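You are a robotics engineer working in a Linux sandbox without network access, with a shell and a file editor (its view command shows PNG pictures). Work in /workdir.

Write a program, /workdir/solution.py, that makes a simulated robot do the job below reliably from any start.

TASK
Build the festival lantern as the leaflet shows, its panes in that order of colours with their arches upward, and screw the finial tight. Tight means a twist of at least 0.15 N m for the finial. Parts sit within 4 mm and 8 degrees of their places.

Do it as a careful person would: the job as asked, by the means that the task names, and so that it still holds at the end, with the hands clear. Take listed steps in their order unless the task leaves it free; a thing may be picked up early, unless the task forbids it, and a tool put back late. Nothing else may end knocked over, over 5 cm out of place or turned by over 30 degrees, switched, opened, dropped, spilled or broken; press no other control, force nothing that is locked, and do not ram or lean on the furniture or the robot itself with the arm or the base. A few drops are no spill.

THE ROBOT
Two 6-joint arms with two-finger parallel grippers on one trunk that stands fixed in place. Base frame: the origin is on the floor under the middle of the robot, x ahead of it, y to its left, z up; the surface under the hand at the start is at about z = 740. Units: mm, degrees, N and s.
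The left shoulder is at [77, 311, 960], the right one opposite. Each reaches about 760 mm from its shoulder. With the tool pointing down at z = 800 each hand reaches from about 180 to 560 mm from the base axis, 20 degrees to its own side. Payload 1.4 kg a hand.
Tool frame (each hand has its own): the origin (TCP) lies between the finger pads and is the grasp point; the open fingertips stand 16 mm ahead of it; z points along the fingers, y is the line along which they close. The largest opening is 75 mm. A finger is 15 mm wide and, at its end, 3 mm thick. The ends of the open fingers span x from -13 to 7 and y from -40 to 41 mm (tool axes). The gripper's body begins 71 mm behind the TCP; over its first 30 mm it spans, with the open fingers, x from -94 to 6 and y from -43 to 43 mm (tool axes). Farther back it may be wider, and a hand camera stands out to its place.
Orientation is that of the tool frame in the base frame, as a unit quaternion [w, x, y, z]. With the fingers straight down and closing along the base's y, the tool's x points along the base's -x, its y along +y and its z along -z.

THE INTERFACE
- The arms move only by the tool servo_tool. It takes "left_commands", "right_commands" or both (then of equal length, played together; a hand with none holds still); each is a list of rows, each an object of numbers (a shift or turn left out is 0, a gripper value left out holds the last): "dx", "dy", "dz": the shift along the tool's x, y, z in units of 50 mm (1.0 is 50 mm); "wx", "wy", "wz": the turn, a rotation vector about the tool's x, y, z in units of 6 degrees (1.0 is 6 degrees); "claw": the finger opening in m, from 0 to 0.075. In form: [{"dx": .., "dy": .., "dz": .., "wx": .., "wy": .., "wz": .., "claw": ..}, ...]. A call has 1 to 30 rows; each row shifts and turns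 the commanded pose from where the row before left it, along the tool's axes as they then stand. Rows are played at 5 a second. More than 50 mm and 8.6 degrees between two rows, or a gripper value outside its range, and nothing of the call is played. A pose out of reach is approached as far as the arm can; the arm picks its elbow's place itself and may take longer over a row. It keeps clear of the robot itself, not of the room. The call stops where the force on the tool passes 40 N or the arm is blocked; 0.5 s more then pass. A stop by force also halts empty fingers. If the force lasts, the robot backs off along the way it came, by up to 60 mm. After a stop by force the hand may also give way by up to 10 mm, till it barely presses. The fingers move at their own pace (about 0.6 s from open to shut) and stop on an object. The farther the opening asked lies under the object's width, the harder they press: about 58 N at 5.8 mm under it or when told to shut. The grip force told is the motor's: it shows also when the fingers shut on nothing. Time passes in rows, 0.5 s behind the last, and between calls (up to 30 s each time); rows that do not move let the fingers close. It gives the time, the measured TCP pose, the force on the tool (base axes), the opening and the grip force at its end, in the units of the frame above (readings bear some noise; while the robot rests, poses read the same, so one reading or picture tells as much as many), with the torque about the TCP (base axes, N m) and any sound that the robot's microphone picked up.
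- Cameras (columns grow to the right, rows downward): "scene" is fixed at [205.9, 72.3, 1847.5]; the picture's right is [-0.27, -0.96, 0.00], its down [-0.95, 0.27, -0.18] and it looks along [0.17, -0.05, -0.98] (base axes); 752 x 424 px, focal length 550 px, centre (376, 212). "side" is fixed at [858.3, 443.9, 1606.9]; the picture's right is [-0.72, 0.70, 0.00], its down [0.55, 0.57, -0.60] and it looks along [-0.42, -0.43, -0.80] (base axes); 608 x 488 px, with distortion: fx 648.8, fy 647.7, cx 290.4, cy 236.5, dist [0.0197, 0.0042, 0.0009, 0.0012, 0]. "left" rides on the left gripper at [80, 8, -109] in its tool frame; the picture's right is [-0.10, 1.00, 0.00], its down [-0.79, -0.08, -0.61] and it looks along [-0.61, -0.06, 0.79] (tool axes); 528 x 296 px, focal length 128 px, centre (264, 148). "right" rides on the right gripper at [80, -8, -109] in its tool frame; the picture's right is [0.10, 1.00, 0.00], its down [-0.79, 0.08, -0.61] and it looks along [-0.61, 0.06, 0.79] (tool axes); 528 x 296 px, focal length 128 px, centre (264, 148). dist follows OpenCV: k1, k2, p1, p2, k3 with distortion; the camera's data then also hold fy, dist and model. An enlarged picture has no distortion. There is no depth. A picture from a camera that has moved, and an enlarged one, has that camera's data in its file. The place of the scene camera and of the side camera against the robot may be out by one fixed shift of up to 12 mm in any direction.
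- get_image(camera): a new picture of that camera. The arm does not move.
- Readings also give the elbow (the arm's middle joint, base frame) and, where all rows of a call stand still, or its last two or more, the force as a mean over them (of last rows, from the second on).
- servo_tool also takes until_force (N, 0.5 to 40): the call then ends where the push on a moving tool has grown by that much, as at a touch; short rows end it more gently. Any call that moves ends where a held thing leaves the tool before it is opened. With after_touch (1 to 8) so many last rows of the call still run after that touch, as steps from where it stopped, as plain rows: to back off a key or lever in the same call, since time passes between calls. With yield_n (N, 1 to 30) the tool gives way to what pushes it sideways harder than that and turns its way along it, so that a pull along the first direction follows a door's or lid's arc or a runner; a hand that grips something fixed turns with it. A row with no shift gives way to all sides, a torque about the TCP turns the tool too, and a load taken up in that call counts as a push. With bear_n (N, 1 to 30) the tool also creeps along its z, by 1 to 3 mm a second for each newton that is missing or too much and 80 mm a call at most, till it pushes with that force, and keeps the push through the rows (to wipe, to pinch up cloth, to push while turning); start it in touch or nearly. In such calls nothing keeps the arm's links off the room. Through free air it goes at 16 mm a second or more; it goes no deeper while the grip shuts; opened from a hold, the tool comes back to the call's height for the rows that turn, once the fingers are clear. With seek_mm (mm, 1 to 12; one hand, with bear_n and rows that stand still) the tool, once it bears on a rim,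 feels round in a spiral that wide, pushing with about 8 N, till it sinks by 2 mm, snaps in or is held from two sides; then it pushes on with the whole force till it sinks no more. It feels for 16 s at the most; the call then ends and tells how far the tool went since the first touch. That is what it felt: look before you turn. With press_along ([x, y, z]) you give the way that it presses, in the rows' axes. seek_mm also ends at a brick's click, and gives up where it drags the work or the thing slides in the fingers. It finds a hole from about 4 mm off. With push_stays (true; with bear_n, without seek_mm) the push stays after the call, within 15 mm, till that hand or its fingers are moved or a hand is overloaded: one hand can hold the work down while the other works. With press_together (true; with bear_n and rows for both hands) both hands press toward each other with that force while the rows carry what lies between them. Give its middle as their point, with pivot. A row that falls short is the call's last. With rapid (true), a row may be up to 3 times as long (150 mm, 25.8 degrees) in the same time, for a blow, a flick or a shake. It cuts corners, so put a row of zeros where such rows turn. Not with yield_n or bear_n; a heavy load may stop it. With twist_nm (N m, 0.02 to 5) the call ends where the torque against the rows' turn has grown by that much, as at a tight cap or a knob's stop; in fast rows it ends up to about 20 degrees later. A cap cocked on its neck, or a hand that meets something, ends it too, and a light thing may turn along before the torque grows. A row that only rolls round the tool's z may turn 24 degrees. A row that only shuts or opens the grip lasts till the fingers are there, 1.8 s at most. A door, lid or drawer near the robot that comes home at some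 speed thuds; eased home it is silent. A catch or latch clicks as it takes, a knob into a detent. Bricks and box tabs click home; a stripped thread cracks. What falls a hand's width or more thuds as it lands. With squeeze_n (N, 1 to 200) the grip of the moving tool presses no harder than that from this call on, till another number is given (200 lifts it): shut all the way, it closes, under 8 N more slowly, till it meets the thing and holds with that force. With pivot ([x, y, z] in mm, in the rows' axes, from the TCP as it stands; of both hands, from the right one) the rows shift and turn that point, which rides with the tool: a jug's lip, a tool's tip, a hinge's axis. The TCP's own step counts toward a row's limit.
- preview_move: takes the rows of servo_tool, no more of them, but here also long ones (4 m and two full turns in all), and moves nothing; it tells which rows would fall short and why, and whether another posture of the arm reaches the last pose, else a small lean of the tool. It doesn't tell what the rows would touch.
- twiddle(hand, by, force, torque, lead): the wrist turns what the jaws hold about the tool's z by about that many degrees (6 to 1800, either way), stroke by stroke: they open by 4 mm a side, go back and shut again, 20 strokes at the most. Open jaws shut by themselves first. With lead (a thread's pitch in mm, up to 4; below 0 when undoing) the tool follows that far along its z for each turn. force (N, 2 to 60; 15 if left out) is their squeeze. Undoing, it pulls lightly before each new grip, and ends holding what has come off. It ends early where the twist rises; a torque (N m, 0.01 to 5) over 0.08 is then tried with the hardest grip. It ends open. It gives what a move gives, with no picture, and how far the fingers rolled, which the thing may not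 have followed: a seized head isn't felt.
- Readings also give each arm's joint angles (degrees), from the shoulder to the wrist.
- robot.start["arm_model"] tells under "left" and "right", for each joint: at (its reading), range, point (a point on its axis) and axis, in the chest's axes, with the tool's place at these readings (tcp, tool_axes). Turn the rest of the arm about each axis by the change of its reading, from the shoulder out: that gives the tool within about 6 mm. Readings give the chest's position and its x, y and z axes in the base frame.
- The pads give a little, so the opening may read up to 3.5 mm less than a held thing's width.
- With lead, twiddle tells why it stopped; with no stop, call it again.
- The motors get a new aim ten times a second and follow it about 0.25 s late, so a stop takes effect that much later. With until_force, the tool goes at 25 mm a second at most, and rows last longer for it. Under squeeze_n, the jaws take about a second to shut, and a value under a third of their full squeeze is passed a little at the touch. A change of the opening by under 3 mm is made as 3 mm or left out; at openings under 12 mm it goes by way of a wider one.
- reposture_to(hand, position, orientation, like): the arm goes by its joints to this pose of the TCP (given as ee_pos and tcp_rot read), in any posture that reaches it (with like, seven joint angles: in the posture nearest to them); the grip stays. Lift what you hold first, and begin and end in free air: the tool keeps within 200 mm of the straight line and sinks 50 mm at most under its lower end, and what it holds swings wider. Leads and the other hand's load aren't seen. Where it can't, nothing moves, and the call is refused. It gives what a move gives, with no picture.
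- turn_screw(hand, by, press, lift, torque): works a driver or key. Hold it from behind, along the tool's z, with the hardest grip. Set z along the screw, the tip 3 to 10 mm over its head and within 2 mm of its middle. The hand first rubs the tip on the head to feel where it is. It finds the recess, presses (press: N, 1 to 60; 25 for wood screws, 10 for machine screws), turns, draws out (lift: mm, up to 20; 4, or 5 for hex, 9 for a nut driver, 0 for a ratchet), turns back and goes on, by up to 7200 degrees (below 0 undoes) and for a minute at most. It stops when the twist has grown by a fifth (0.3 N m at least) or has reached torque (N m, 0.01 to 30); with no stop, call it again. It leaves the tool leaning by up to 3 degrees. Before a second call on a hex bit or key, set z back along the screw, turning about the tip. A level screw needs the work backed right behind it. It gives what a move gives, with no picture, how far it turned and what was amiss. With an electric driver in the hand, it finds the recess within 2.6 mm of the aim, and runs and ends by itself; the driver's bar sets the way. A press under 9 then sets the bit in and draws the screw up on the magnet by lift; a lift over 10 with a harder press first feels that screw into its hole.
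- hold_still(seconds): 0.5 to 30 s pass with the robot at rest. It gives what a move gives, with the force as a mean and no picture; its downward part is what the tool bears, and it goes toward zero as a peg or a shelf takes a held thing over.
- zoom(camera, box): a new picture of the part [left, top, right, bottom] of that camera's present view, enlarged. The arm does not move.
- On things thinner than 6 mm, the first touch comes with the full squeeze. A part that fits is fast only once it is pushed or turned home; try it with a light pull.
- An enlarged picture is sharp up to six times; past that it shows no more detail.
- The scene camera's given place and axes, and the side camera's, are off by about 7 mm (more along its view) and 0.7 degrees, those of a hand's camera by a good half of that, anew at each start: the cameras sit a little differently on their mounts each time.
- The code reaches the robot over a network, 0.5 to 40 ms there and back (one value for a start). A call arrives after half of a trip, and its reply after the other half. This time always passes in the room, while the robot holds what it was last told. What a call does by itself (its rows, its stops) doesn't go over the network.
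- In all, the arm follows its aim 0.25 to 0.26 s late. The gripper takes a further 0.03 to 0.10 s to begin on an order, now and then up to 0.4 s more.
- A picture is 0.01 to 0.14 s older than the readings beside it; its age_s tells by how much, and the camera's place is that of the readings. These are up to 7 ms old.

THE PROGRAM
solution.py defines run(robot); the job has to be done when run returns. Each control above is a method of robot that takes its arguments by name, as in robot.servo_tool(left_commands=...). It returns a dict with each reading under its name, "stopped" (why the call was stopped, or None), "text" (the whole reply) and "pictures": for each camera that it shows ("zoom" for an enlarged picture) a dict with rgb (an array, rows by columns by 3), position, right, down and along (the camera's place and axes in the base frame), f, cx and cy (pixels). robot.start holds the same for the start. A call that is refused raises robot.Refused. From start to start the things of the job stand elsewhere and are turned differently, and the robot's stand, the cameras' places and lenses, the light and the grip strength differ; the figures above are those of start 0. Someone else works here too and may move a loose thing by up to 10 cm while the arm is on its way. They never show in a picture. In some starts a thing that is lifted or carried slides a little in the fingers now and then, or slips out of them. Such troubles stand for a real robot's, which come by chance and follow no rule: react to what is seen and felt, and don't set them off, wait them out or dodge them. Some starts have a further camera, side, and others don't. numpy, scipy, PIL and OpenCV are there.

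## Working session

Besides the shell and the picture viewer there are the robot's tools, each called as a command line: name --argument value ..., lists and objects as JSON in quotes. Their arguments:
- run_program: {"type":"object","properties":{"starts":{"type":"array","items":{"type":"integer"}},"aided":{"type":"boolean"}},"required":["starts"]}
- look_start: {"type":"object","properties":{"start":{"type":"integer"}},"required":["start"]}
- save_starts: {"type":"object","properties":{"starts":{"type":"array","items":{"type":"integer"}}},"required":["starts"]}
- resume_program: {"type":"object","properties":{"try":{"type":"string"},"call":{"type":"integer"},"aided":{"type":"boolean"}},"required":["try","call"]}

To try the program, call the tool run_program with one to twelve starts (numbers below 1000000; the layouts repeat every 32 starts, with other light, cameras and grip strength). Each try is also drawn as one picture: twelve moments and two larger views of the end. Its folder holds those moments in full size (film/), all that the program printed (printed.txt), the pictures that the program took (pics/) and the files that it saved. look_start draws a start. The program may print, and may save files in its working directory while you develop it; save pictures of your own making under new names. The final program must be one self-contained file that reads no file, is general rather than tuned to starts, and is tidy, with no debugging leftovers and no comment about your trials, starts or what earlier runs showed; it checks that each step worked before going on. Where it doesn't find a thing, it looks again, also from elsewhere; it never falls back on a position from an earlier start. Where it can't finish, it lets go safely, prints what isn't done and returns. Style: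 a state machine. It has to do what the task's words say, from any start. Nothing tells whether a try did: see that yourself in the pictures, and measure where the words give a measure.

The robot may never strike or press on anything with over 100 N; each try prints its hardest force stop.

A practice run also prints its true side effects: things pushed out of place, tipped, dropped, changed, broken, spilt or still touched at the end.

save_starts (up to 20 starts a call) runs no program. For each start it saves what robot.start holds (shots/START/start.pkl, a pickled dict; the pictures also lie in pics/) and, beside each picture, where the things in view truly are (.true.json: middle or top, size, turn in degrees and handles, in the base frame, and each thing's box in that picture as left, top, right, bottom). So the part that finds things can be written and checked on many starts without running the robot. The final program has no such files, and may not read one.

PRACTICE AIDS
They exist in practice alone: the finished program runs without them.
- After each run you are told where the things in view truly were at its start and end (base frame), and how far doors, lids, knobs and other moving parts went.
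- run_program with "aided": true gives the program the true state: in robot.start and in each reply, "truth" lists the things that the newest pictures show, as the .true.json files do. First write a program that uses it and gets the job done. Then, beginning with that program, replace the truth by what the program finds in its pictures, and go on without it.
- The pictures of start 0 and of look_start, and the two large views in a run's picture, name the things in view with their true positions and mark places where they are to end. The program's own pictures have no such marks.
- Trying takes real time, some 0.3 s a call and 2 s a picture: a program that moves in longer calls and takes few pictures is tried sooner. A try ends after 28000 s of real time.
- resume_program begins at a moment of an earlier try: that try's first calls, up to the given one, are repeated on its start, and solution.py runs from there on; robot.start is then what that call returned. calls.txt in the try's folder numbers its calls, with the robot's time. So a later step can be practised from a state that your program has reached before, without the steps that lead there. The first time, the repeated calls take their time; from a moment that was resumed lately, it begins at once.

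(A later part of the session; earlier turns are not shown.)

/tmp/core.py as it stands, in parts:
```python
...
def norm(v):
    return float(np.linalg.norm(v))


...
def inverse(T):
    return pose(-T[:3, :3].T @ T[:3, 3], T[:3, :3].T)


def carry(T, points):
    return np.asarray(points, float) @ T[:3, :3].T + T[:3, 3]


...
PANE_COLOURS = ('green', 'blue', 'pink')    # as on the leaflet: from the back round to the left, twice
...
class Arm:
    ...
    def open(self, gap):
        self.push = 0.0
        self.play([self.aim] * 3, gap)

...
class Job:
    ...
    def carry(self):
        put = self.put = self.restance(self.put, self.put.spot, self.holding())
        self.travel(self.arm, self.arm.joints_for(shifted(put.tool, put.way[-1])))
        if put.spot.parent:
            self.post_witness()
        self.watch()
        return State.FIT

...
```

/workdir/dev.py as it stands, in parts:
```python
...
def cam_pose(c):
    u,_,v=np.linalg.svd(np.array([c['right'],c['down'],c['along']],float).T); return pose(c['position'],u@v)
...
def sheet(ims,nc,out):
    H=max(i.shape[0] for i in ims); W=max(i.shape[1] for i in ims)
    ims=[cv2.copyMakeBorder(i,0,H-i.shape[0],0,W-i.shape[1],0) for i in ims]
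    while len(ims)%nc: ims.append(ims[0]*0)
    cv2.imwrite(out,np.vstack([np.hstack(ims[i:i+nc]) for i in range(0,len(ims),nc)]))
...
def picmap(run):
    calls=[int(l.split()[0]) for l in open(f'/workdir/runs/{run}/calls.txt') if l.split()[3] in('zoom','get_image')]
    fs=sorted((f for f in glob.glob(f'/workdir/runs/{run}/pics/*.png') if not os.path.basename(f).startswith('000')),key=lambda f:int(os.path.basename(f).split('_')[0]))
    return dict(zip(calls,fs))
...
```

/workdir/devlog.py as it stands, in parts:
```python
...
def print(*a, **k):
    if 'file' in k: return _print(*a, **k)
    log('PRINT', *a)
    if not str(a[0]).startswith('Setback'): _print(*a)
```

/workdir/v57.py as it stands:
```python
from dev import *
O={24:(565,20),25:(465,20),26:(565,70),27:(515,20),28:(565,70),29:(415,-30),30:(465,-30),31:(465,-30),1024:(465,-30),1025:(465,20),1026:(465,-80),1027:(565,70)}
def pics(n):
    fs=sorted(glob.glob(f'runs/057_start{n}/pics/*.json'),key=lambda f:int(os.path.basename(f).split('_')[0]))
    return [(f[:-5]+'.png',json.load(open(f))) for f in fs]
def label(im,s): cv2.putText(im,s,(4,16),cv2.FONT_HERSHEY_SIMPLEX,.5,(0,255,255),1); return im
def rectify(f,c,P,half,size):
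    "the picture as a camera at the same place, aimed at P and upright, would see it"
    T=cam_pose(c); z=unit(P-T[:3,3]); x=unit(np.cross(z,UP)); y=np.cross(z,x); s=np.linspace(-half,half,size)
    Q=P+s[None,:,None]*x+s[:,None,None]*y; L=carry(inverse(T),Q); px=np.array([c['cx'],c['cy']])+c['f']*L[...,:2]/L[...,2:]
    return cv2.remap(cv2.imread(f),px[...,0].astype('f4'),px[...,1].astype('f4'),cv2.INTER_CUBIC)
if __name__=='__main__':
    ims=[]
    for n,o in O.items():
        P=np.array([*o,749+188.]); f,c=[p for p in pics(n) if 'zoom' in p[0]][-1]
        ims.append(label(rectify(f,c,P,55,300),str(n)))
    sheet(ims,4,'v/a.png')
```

View /workdir/v/b.png

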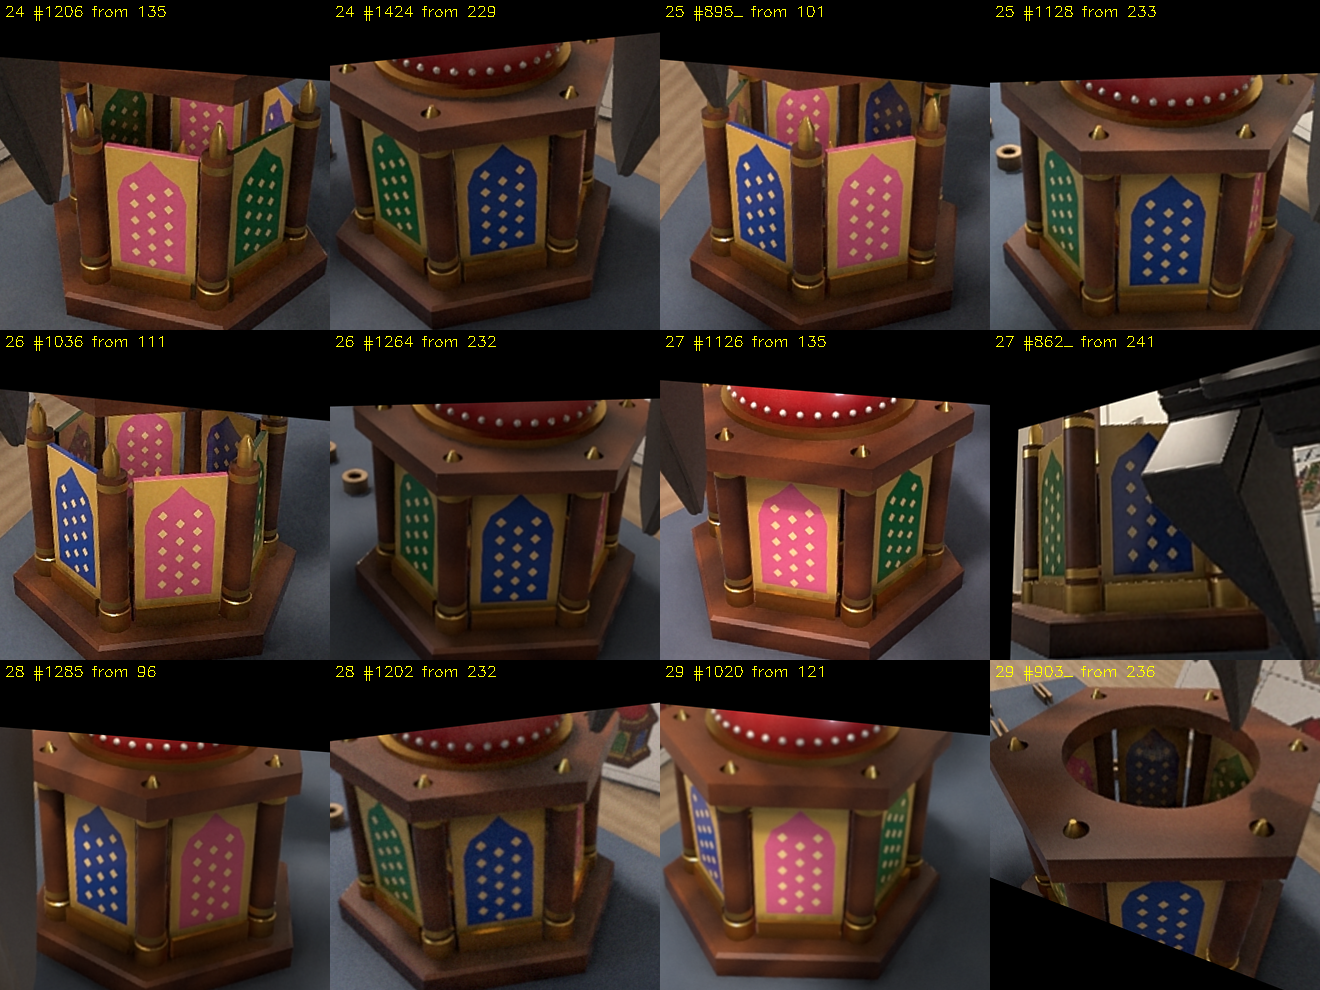

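View /workdir/v/a.png

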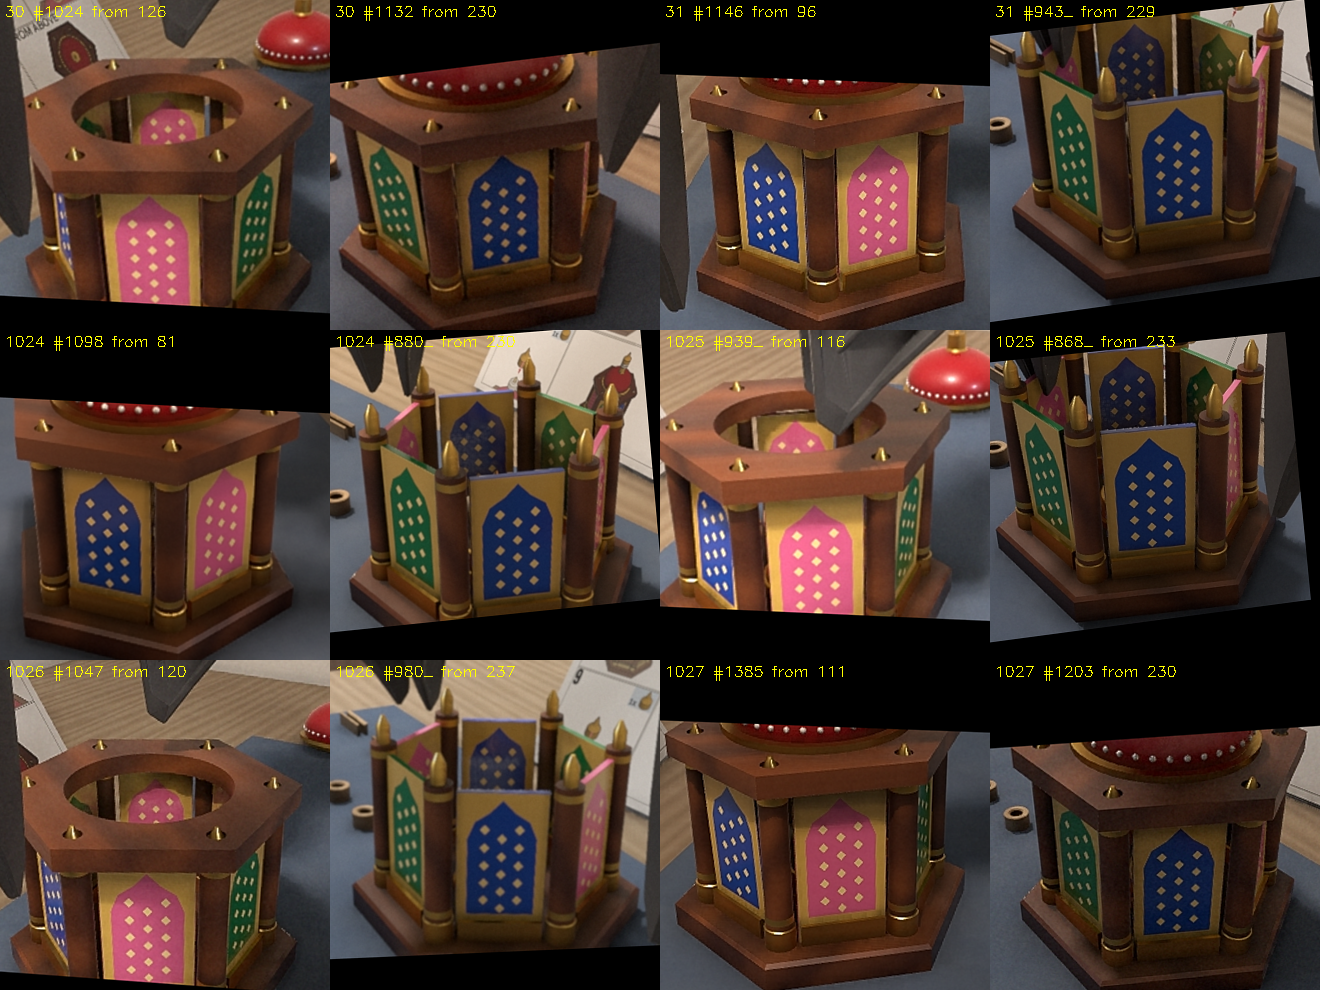

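```bash
cd /workdir && cat > v57c.py <<'E'
from v57 import *
# sharpest frontal picture of the leaflet in each try
ims=[]
for n,o in O.items():
    best=None
    for f,c in pics(n):
        if 'zoom' not in f or c['position'][2]>1400: continue
        T=cam_pose(c); P=np.array([o[0]+205+65,o[1],740+134.]); L=carry(inverse(T),P)
        if L[2]<50: continue
        px=np.array([c['cx'],c['cy']])+c['f']*L[:2]/L[2]
        im=cv2.imread(f); h,w=im.shape[:2]
        if not(0<px[0]<w and 0<px[1]<h): continue
        s=im[::4,::4].astype(float); pale=((s.min(2)>110)&(np.ptp(s,axis=2)<40)); hsv=cv2.cvtColor(im[::4,::4],cv2.COLOR_BGR2HSV)
        score=(np.abs(cv2.Laplacian(s.mean(2),-1))*pale).sum()
        if best is None or score>best[0]: best=(score,f,c,P)
    _,f,c,P=best; ims.append(label(rectify(f,c,P,200,440),f'{n}'))
sheet(ims,4,'v/a.png')
E
timeout 550 python3 v57c.py; ls pics shots/0 2>/dev/null | head
```

```text
pics:

shots/0:
pics
start.pkl
```

View /workdir/v/a.png

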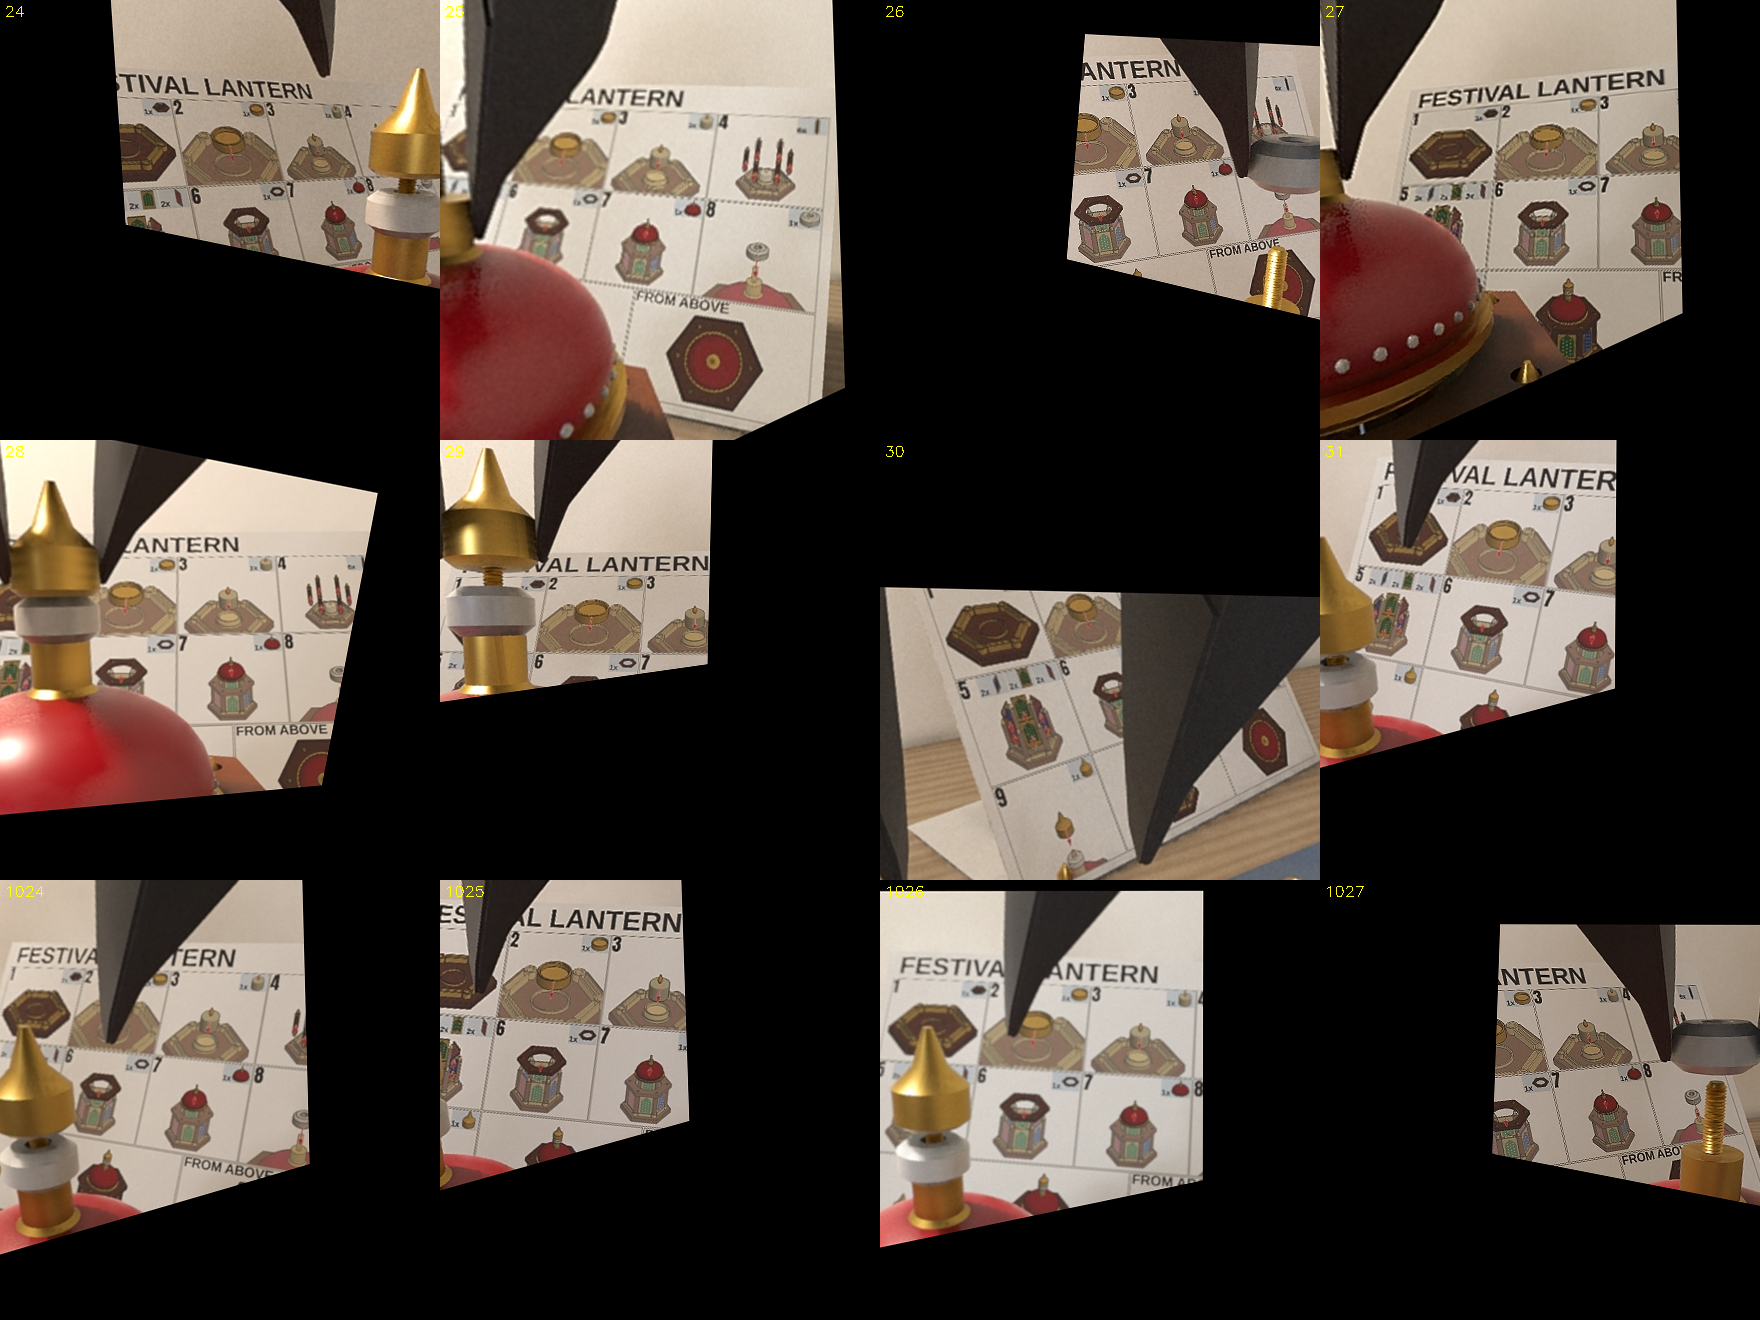

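```bash
cd /workdir && for n in 24 25 26 27 28 29 30 31 1024 1025 1026 1027; do echo "== $n"; grep -n -i "thud\|crack\|left the tool\|blocked\|refus\|click" runs/057_start$n/calls.txt | cut -c1-220 | head -8; done; head -5 runs/057_start28/calls.txt | cut -c1-300
```

```text
== 24
== 25
== 26
== 27
== 28
== 29
== 30
== 31
== 1024
== 1025
== 1026
== 1027
1 0.1 s get_image
2 3.6 s servo_tool
3 8.9 s servo_tool
4 8.9 s get_image
5 8.9 s zoom
```

```bash
cd /workdir && cat > v57d.py <<'E'
from v57 import *
# true end middles, as told by the run: pillars | panes (pink, green, blue, pink, green, blue by their stands) | holder candle ring dome
D={24:"623 -13 565 -45 509 -11 624 54 567 87 509 54|594 -29 624 20 537 -28 539 69 511 21 595 70|566 20 567 20 566 21 566 20",
25:"522 -14 523 52 466 86 465 -46 408 -13 408 53|492 -28 521 20 493 68 438 68 410 20 436 -30|465 20 466 20 465 20 464 20",
26:"622 36 566 4 508 37 623 102 566 135 509 103|593 21 621 68 538 22 539 118 511 70 595 119|567 69 567 69 566 69 565 69",
27:"572 -13 572 53 516 87 514 -45 458 -12 458 54|542 -28 570 20 543 68 488 69 458 21 487 -27|515 21 515 22 515 21 516 21",
28:"623 36 565 3 509 37 624 101 567 135 510 103|594 21 622 68 537 20 540 118 509 70 595 117|566 69 567 69 566 69 568 70",
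29:"473 -63 473 3 417 37 415 -95 359 -61 359 4|444 -79 471 -30 444 20 389 19 361 -28 387 -77|416 -30 416 -29 416 -30 416 -31",
30:"523 -63 523 3 467 36 465 -95 409 -62 409 4|494 -79 522 -30 494 18 438 18 409 -29 438 -77|466 -29 466 -28 466 -30 465 -30",
31:"523 -63 524 3 467 37 465 -95 409 -62 409 5|494 -79 521 -29 494 19 439 19 411 -28|466 -29 465 -29 466 -29 465 -29",
1024:"523 -63 523 3 467 37 465 -95 409 -62 409 4|494 -79 521 -30 494 18 439 19 411 -29 437 -79|466 -30 466 -29 466 -29 466 -30",
1025:"522 -14 524 52 467 86 465 -46 408 -12 410 54|493 -29 523 19 495 67 439 68 409 20 437 -29|465 19 465 19 466 19 466 18",
1026:"523 -113 523 -47 467 -14 465 -145 409 -112 409 -46|493 -127 521 -80 495 -32 439 -31 411 -79 437 -129|466 -79 465 -79 466 -80 467 -79",
1027:"623 36 566 4 509 38 624 102 568 136 510 103|594 22 622 69 538 21 540 118 510 70 595 117|567 69 567 69 567 69 566 69"}
for n,s in D.items():
    pi,pa,ax=[np.array(t.split(),float).reshape(-1,2) for t in s.split('|')]; c=pi.mean(0)
    def off(P,r,a0):
        a=np.round((np.degrees(np.arctan2(*(P-c).T[::-1]))-a0)/60)*60+a0
        return np.linalg.norm(P-c-r*np.c_[np.cos(np.radians(a)),np.sin(np.radians(a))],axis=1).max(),a%360
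    (e1,a1),(e2,a2)=off(pi,66,30),off(pa,57.16,0)
    ok=all(PANE_COLOURS[int(a)//60%3]==col for a,col in zip(a2,['pink','green','blue']*2))
    print(n,f'pillars {e1:.1f} panes {e2:.1f} stack {np.linalg.norm(ax-c,axis=1).max():.1f} base moved {norm(c-O[n]):.1f} colours {ok} slots {len(set(a2))}')
E
python3 v57d.py; python3 - <<'E'
import re
for n in (24,26,28):
    L=open(f'/workdir/runs/057_start{n}/calls.txt').read().splitlines()
    print(n,[l for l in L if not re.fullmatch(r'\d+ [\d.]+ s (get_image|zoom|servo_tool)',l)][:8])
E
```

```text
24 pillars 1.2 panes 2.1 stack 1.3 base moved 1.5 colours True slots 6
25 pillars 0.8 panes 2.7 stack 1.4 base moved 0.5 colours True slots 6
26 pillars 1.0 panes 2.5 stack 1.4 base moved 0.8 colours True slots 6
27 pillars 1.1 panes 2.3 stack 1.3 base moved 0.7 colours True slots 6
28 pillars 1.3 panes 2.3 stack 1.9 base moved 1.6 colours True slots 6
29 pillars 1.2 panes 2.5 stack 1.8 base moved 1.3 colours True slots 6
30 pillars 1.1 panes 2.1 stack 1.5 base moved 1.1 colours True slots 6
31 pillars 1.2 panes 2.3 stack 1.2 base moved 1.4 colours True slots 5
1024 pillars 1.1 panes 2.3 stack 0.7 base moved 1.2 colours True slots 6
1025 pillars 1.5 panes 2.5 stack 2.0 base moved 1.0 colours True slots 6
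1026 pillars 1.1 panes 2.6 stack 1.1 base moved 1.1 colours True slots 6
1027 pillars 1.3 panes 2.3 stack 1.1 base moved 1.7 colours True slots 6
24 []
26 []
28 ['1040 941.0 s hold_still']
```

View /workdir/runs/057_start28/film.png

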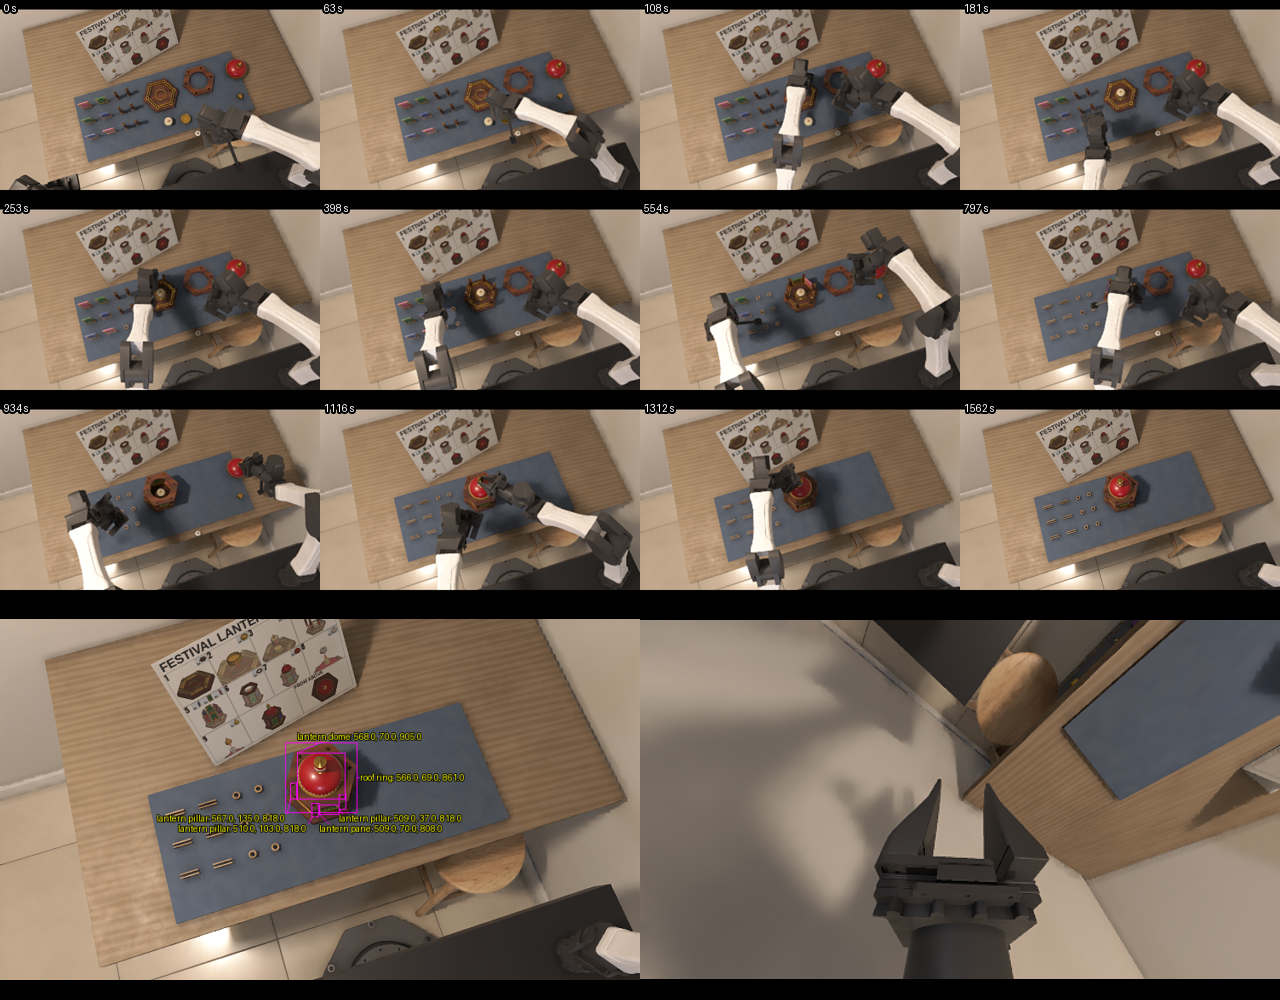

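```bash
cd /workdir && cat > v57e.py <<'E'
from v57 import *
def at(n):
    "pictures with their call numbers and times"
    L=[l.split() for l in open(f'runs/057_start{n}/calls.txt') if l.split()[-1] in('get_image','zoom')]
    return pics(n),L
for n in (25,29,1027,28):
    ps,L=at(n); print(n,len(ps),len(L),[os.path.basename(f) for f,c in ps if 'scene' in f])
E
python3 v57e.py; sed -n 1030,1052p runs/057_start28/calls.txt | tr '\n' ';'; sed -n '/def picmap/,/^def /p' dev.py
```

```text
25 935 931 ['000_scene.png', '001_scene.png', '005_scene.png']
29 898 894 ['000_scene.png', '001_scene.png', '006_scene.png']
1027 1114 1110 ['000_scene.png', '001_scene.png', '005_scene.png', '1326_scene.png']
28 1042 1038 ['000_scene.png', '001_scene.png', '005_scene.png', '1093_scene.png']
1030 929.2 s get_image;1031 929.2 s zoom;1032 931.5 s servo_tool;1033 932.4 s servo_tool;1034 933.9 s servo_tool;1035 933.9 s get_image;1036 934.0 s zoom;1037 934.4 s zoom;1038 937.4 s servo_tool;1039 938.5 s servo_tool;1040 941.0 s hold_still;1041 946.3 s servo_tool;1042 952.8 s servo_tool;1043 952.8 s get_image;1044 952.8 s zoom;1045 952.8 s zoom;1046 952.9 s zoom;1047 952.9 s zoom;1048 952.9 s zoom;1049 952.9 s zoom;1050 952.9 s zoom;1051 961.0 s servo_tool;1052 961.0 s get_image;def picmap(run):
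    calls=[int(l.split()[0]) for l in open(f'/workdir/runs/{run}/calls.txt') if l.split()[3] in('zoom','get_image')]
    fs=sorted((f for f in glob.glob(f'/workdir/runs/{run}/pics/*.png') if not os.path.basename(f).startswith('000')),key=lambda f:int(os.path.basename(f).split('_')[0]))
    return dict(zip(calls,fs))
def rebuild(run,O,k):
```

```bash
cd /workdir && python3 - <<'E'
from v57 import *
ims=[]
def add(f,s): ims.append(label(cv2.resize(cv2.imread(f),(440,250)),s))
pm=picmap('057_start28')
for c in (1035,1037,1046,1052): add(pm[c],f'28 call {c}')
def first(n,name):
    return f'runs/057_start{n}/pics/{name}'
add(first(1027,'005_scene.png'),'1027 first overview'); add(first(1027,'1326_scene.png'),'1027 search')
for n in (25,29):
    add(first(n,'005_scene.png' if n==25 else '006_scene.png'),f'{n} first overview')
sheet(ims,4,'v/a.png')
E
for n in 25 29 1027; do ls runs/057_start$n/film | tr '\n' ' '; echo; done
```

```text
00_0s.png 01_42s.png 02_102s.png 03_145s.png 04_234s.png 05_325s.png 06_506s.png 07_702s.png 08_870s.png 09_1022s.png 10_1262s.png 11_1473s.png 
00_0s.png 01_36s.png 02_101s.png 03_149s.png 04_226s.png 05_323s.png 06_502s.png 07_694s.png 08_863s.png 09_1019s.png 10_1262s.png 11_1463s.png 
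00_0s.png 01_61s.png 02_102s.png 03_177s.png 04_275s.png 05_435s.png 06_604s.png 07_833s.png 08_1040s.png 09_1226s.png 10_1440s.png 11_1740s.png 
```

View /workdir/v/a.png

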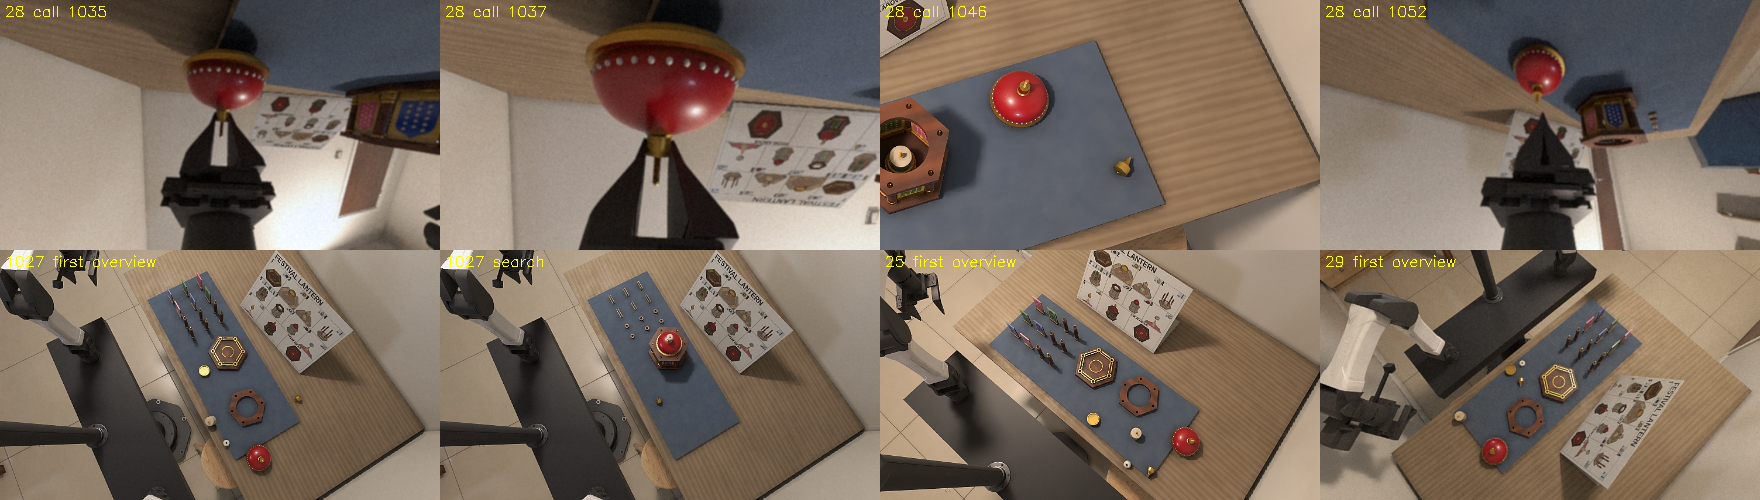

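```bash
cd /workdir && cmp solution.py runs/057_start24/solution.py && echo identical && grep -n -i -E "truth|aided|trial[s ]|earlier|debug|todo|start [0-9]|run [0-9]|pickle|imwrite|imread|[^.f_ ]open\(|np\.(load|save)" solution.py | cut -c1-150; echo ---; grep -n "print(" solution.py | cut -c1-130; echo ---; grep -n -o "#.*" solution.py | grep -v -- "-----" | cut -c1-130 | head -70
```

```text
identical
2481:            self.bring(trial * UP + aside * sight, False)
2482:            if self.lift() < (trial + mouth) / 2 + 0.4:
---
2075:                print(f'Setback: {setback}')
2725:        print(f'The finial is tight: {np.mean(torques[-2:]):.2f} N m.')
2818:        print('Not done: ' + ', '.join(missing) if missing else 'The lantern is built.')
---
26:# Each material has two typical looks, relative to the blue mat in the same picture:
27:# (share, mean, deviations, correlations) of the logarithms of red / green, blue / green and green.
35:# the table or the leaflet
122:# a side that is turned up to the light looks like a top
141:# the table ends anywhere, and the leaflet is white
397:# by what share its size in a picture may differ from the model's
587:# a wrong size tells nothing
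615:# the table stands against a wall at its right end
616:# about the middle of its foot
618:# the top of the lantern's base, and of its sockets and rails
623:# as on the leaflet: from the back round to the left, twice
681:# where the fingers take things, in the tool's frame
682:# z, x, x, thickness
695:# its case and its stalk, in its own frame
757:# the ways each part can lie on even ground
771:# in a stand or in the lantern, so that it can serve as a landmark
772:# seen from near by since it last came to rest
773:# not lying as it would on even ground
780:# changes its two ends over
936:# it may not stand out from the white leaflet, but on its stud it hides the gilt collar
947:# glare takes its colour away
1115:# deep shade leaves edges, but little colour
1254:# the fault that is the first joint's play
1255:# how far each motor trails its aim
1256:# and how much farther for each N m
1269:# which way each joint last went; how far it rests off its aim
1270:# how hard the fingers are to press downward; the force that friction feigns
1286:# where the hand is
1383:# moving it
1431:# farther than a free hand trails: the robot has moved the aim
1518:# poses of a hand in which something has gone wrong
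1562:# fingers down, the camera toward the robot
1568:# the tool's pose in the part's frame
1572:# how much wider than the part the fingers open to take it
1573:# whether the fingertips have to touch the ground
1633:# a hand that leans inward reaches a farther slot
1666:# the part's pose in the spot's frame
1667:# how wide the fingers open there
1668:# the shifts by which it comes and goes
1669:# the last shift of the hand, which stands a leaning pane upright
1670:# the shift by which the open hand comes and goes
1715:# at 90 degrees two of the wrist's axes fall in line
1865:# from this cost on, a rest on the way is considered
1866:# how far the two arms keep apart, from middle to middle
1867:# how wide the fingers are when they swing back round the finial
2017:# how often it has been left for later
2047:# how many setbacks one step may have
2048:# the finial's height on the dome when it is down on the bead
2049:# N m: what the leaflet asks for, and a share for the joints' friction
2050:# N: they keep the dome from turning along with the finial
2051:# N: in this squeeze a pane can swing upright between the pads
2052:# how far an upright pillar seems to lean toward the camera right over it
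2053:# N: it keeps a pillar down in its socket while the fingers let go
2060:# the arm that works, and the other one if it looks on
2062:# parts that have to be looked for, and places where one was not found
2064:# how the hand holds the finial, and how far it can swing round it
2079:# looking
2130:# so near, the fingers hide and shade it
2198:# moving
2263:# the finial would now drag the dome along
2310:# the states
2412:# a slot that both hands reach can pass its pane on and be filled again
2780:# perhaps something else has been taken for it
```

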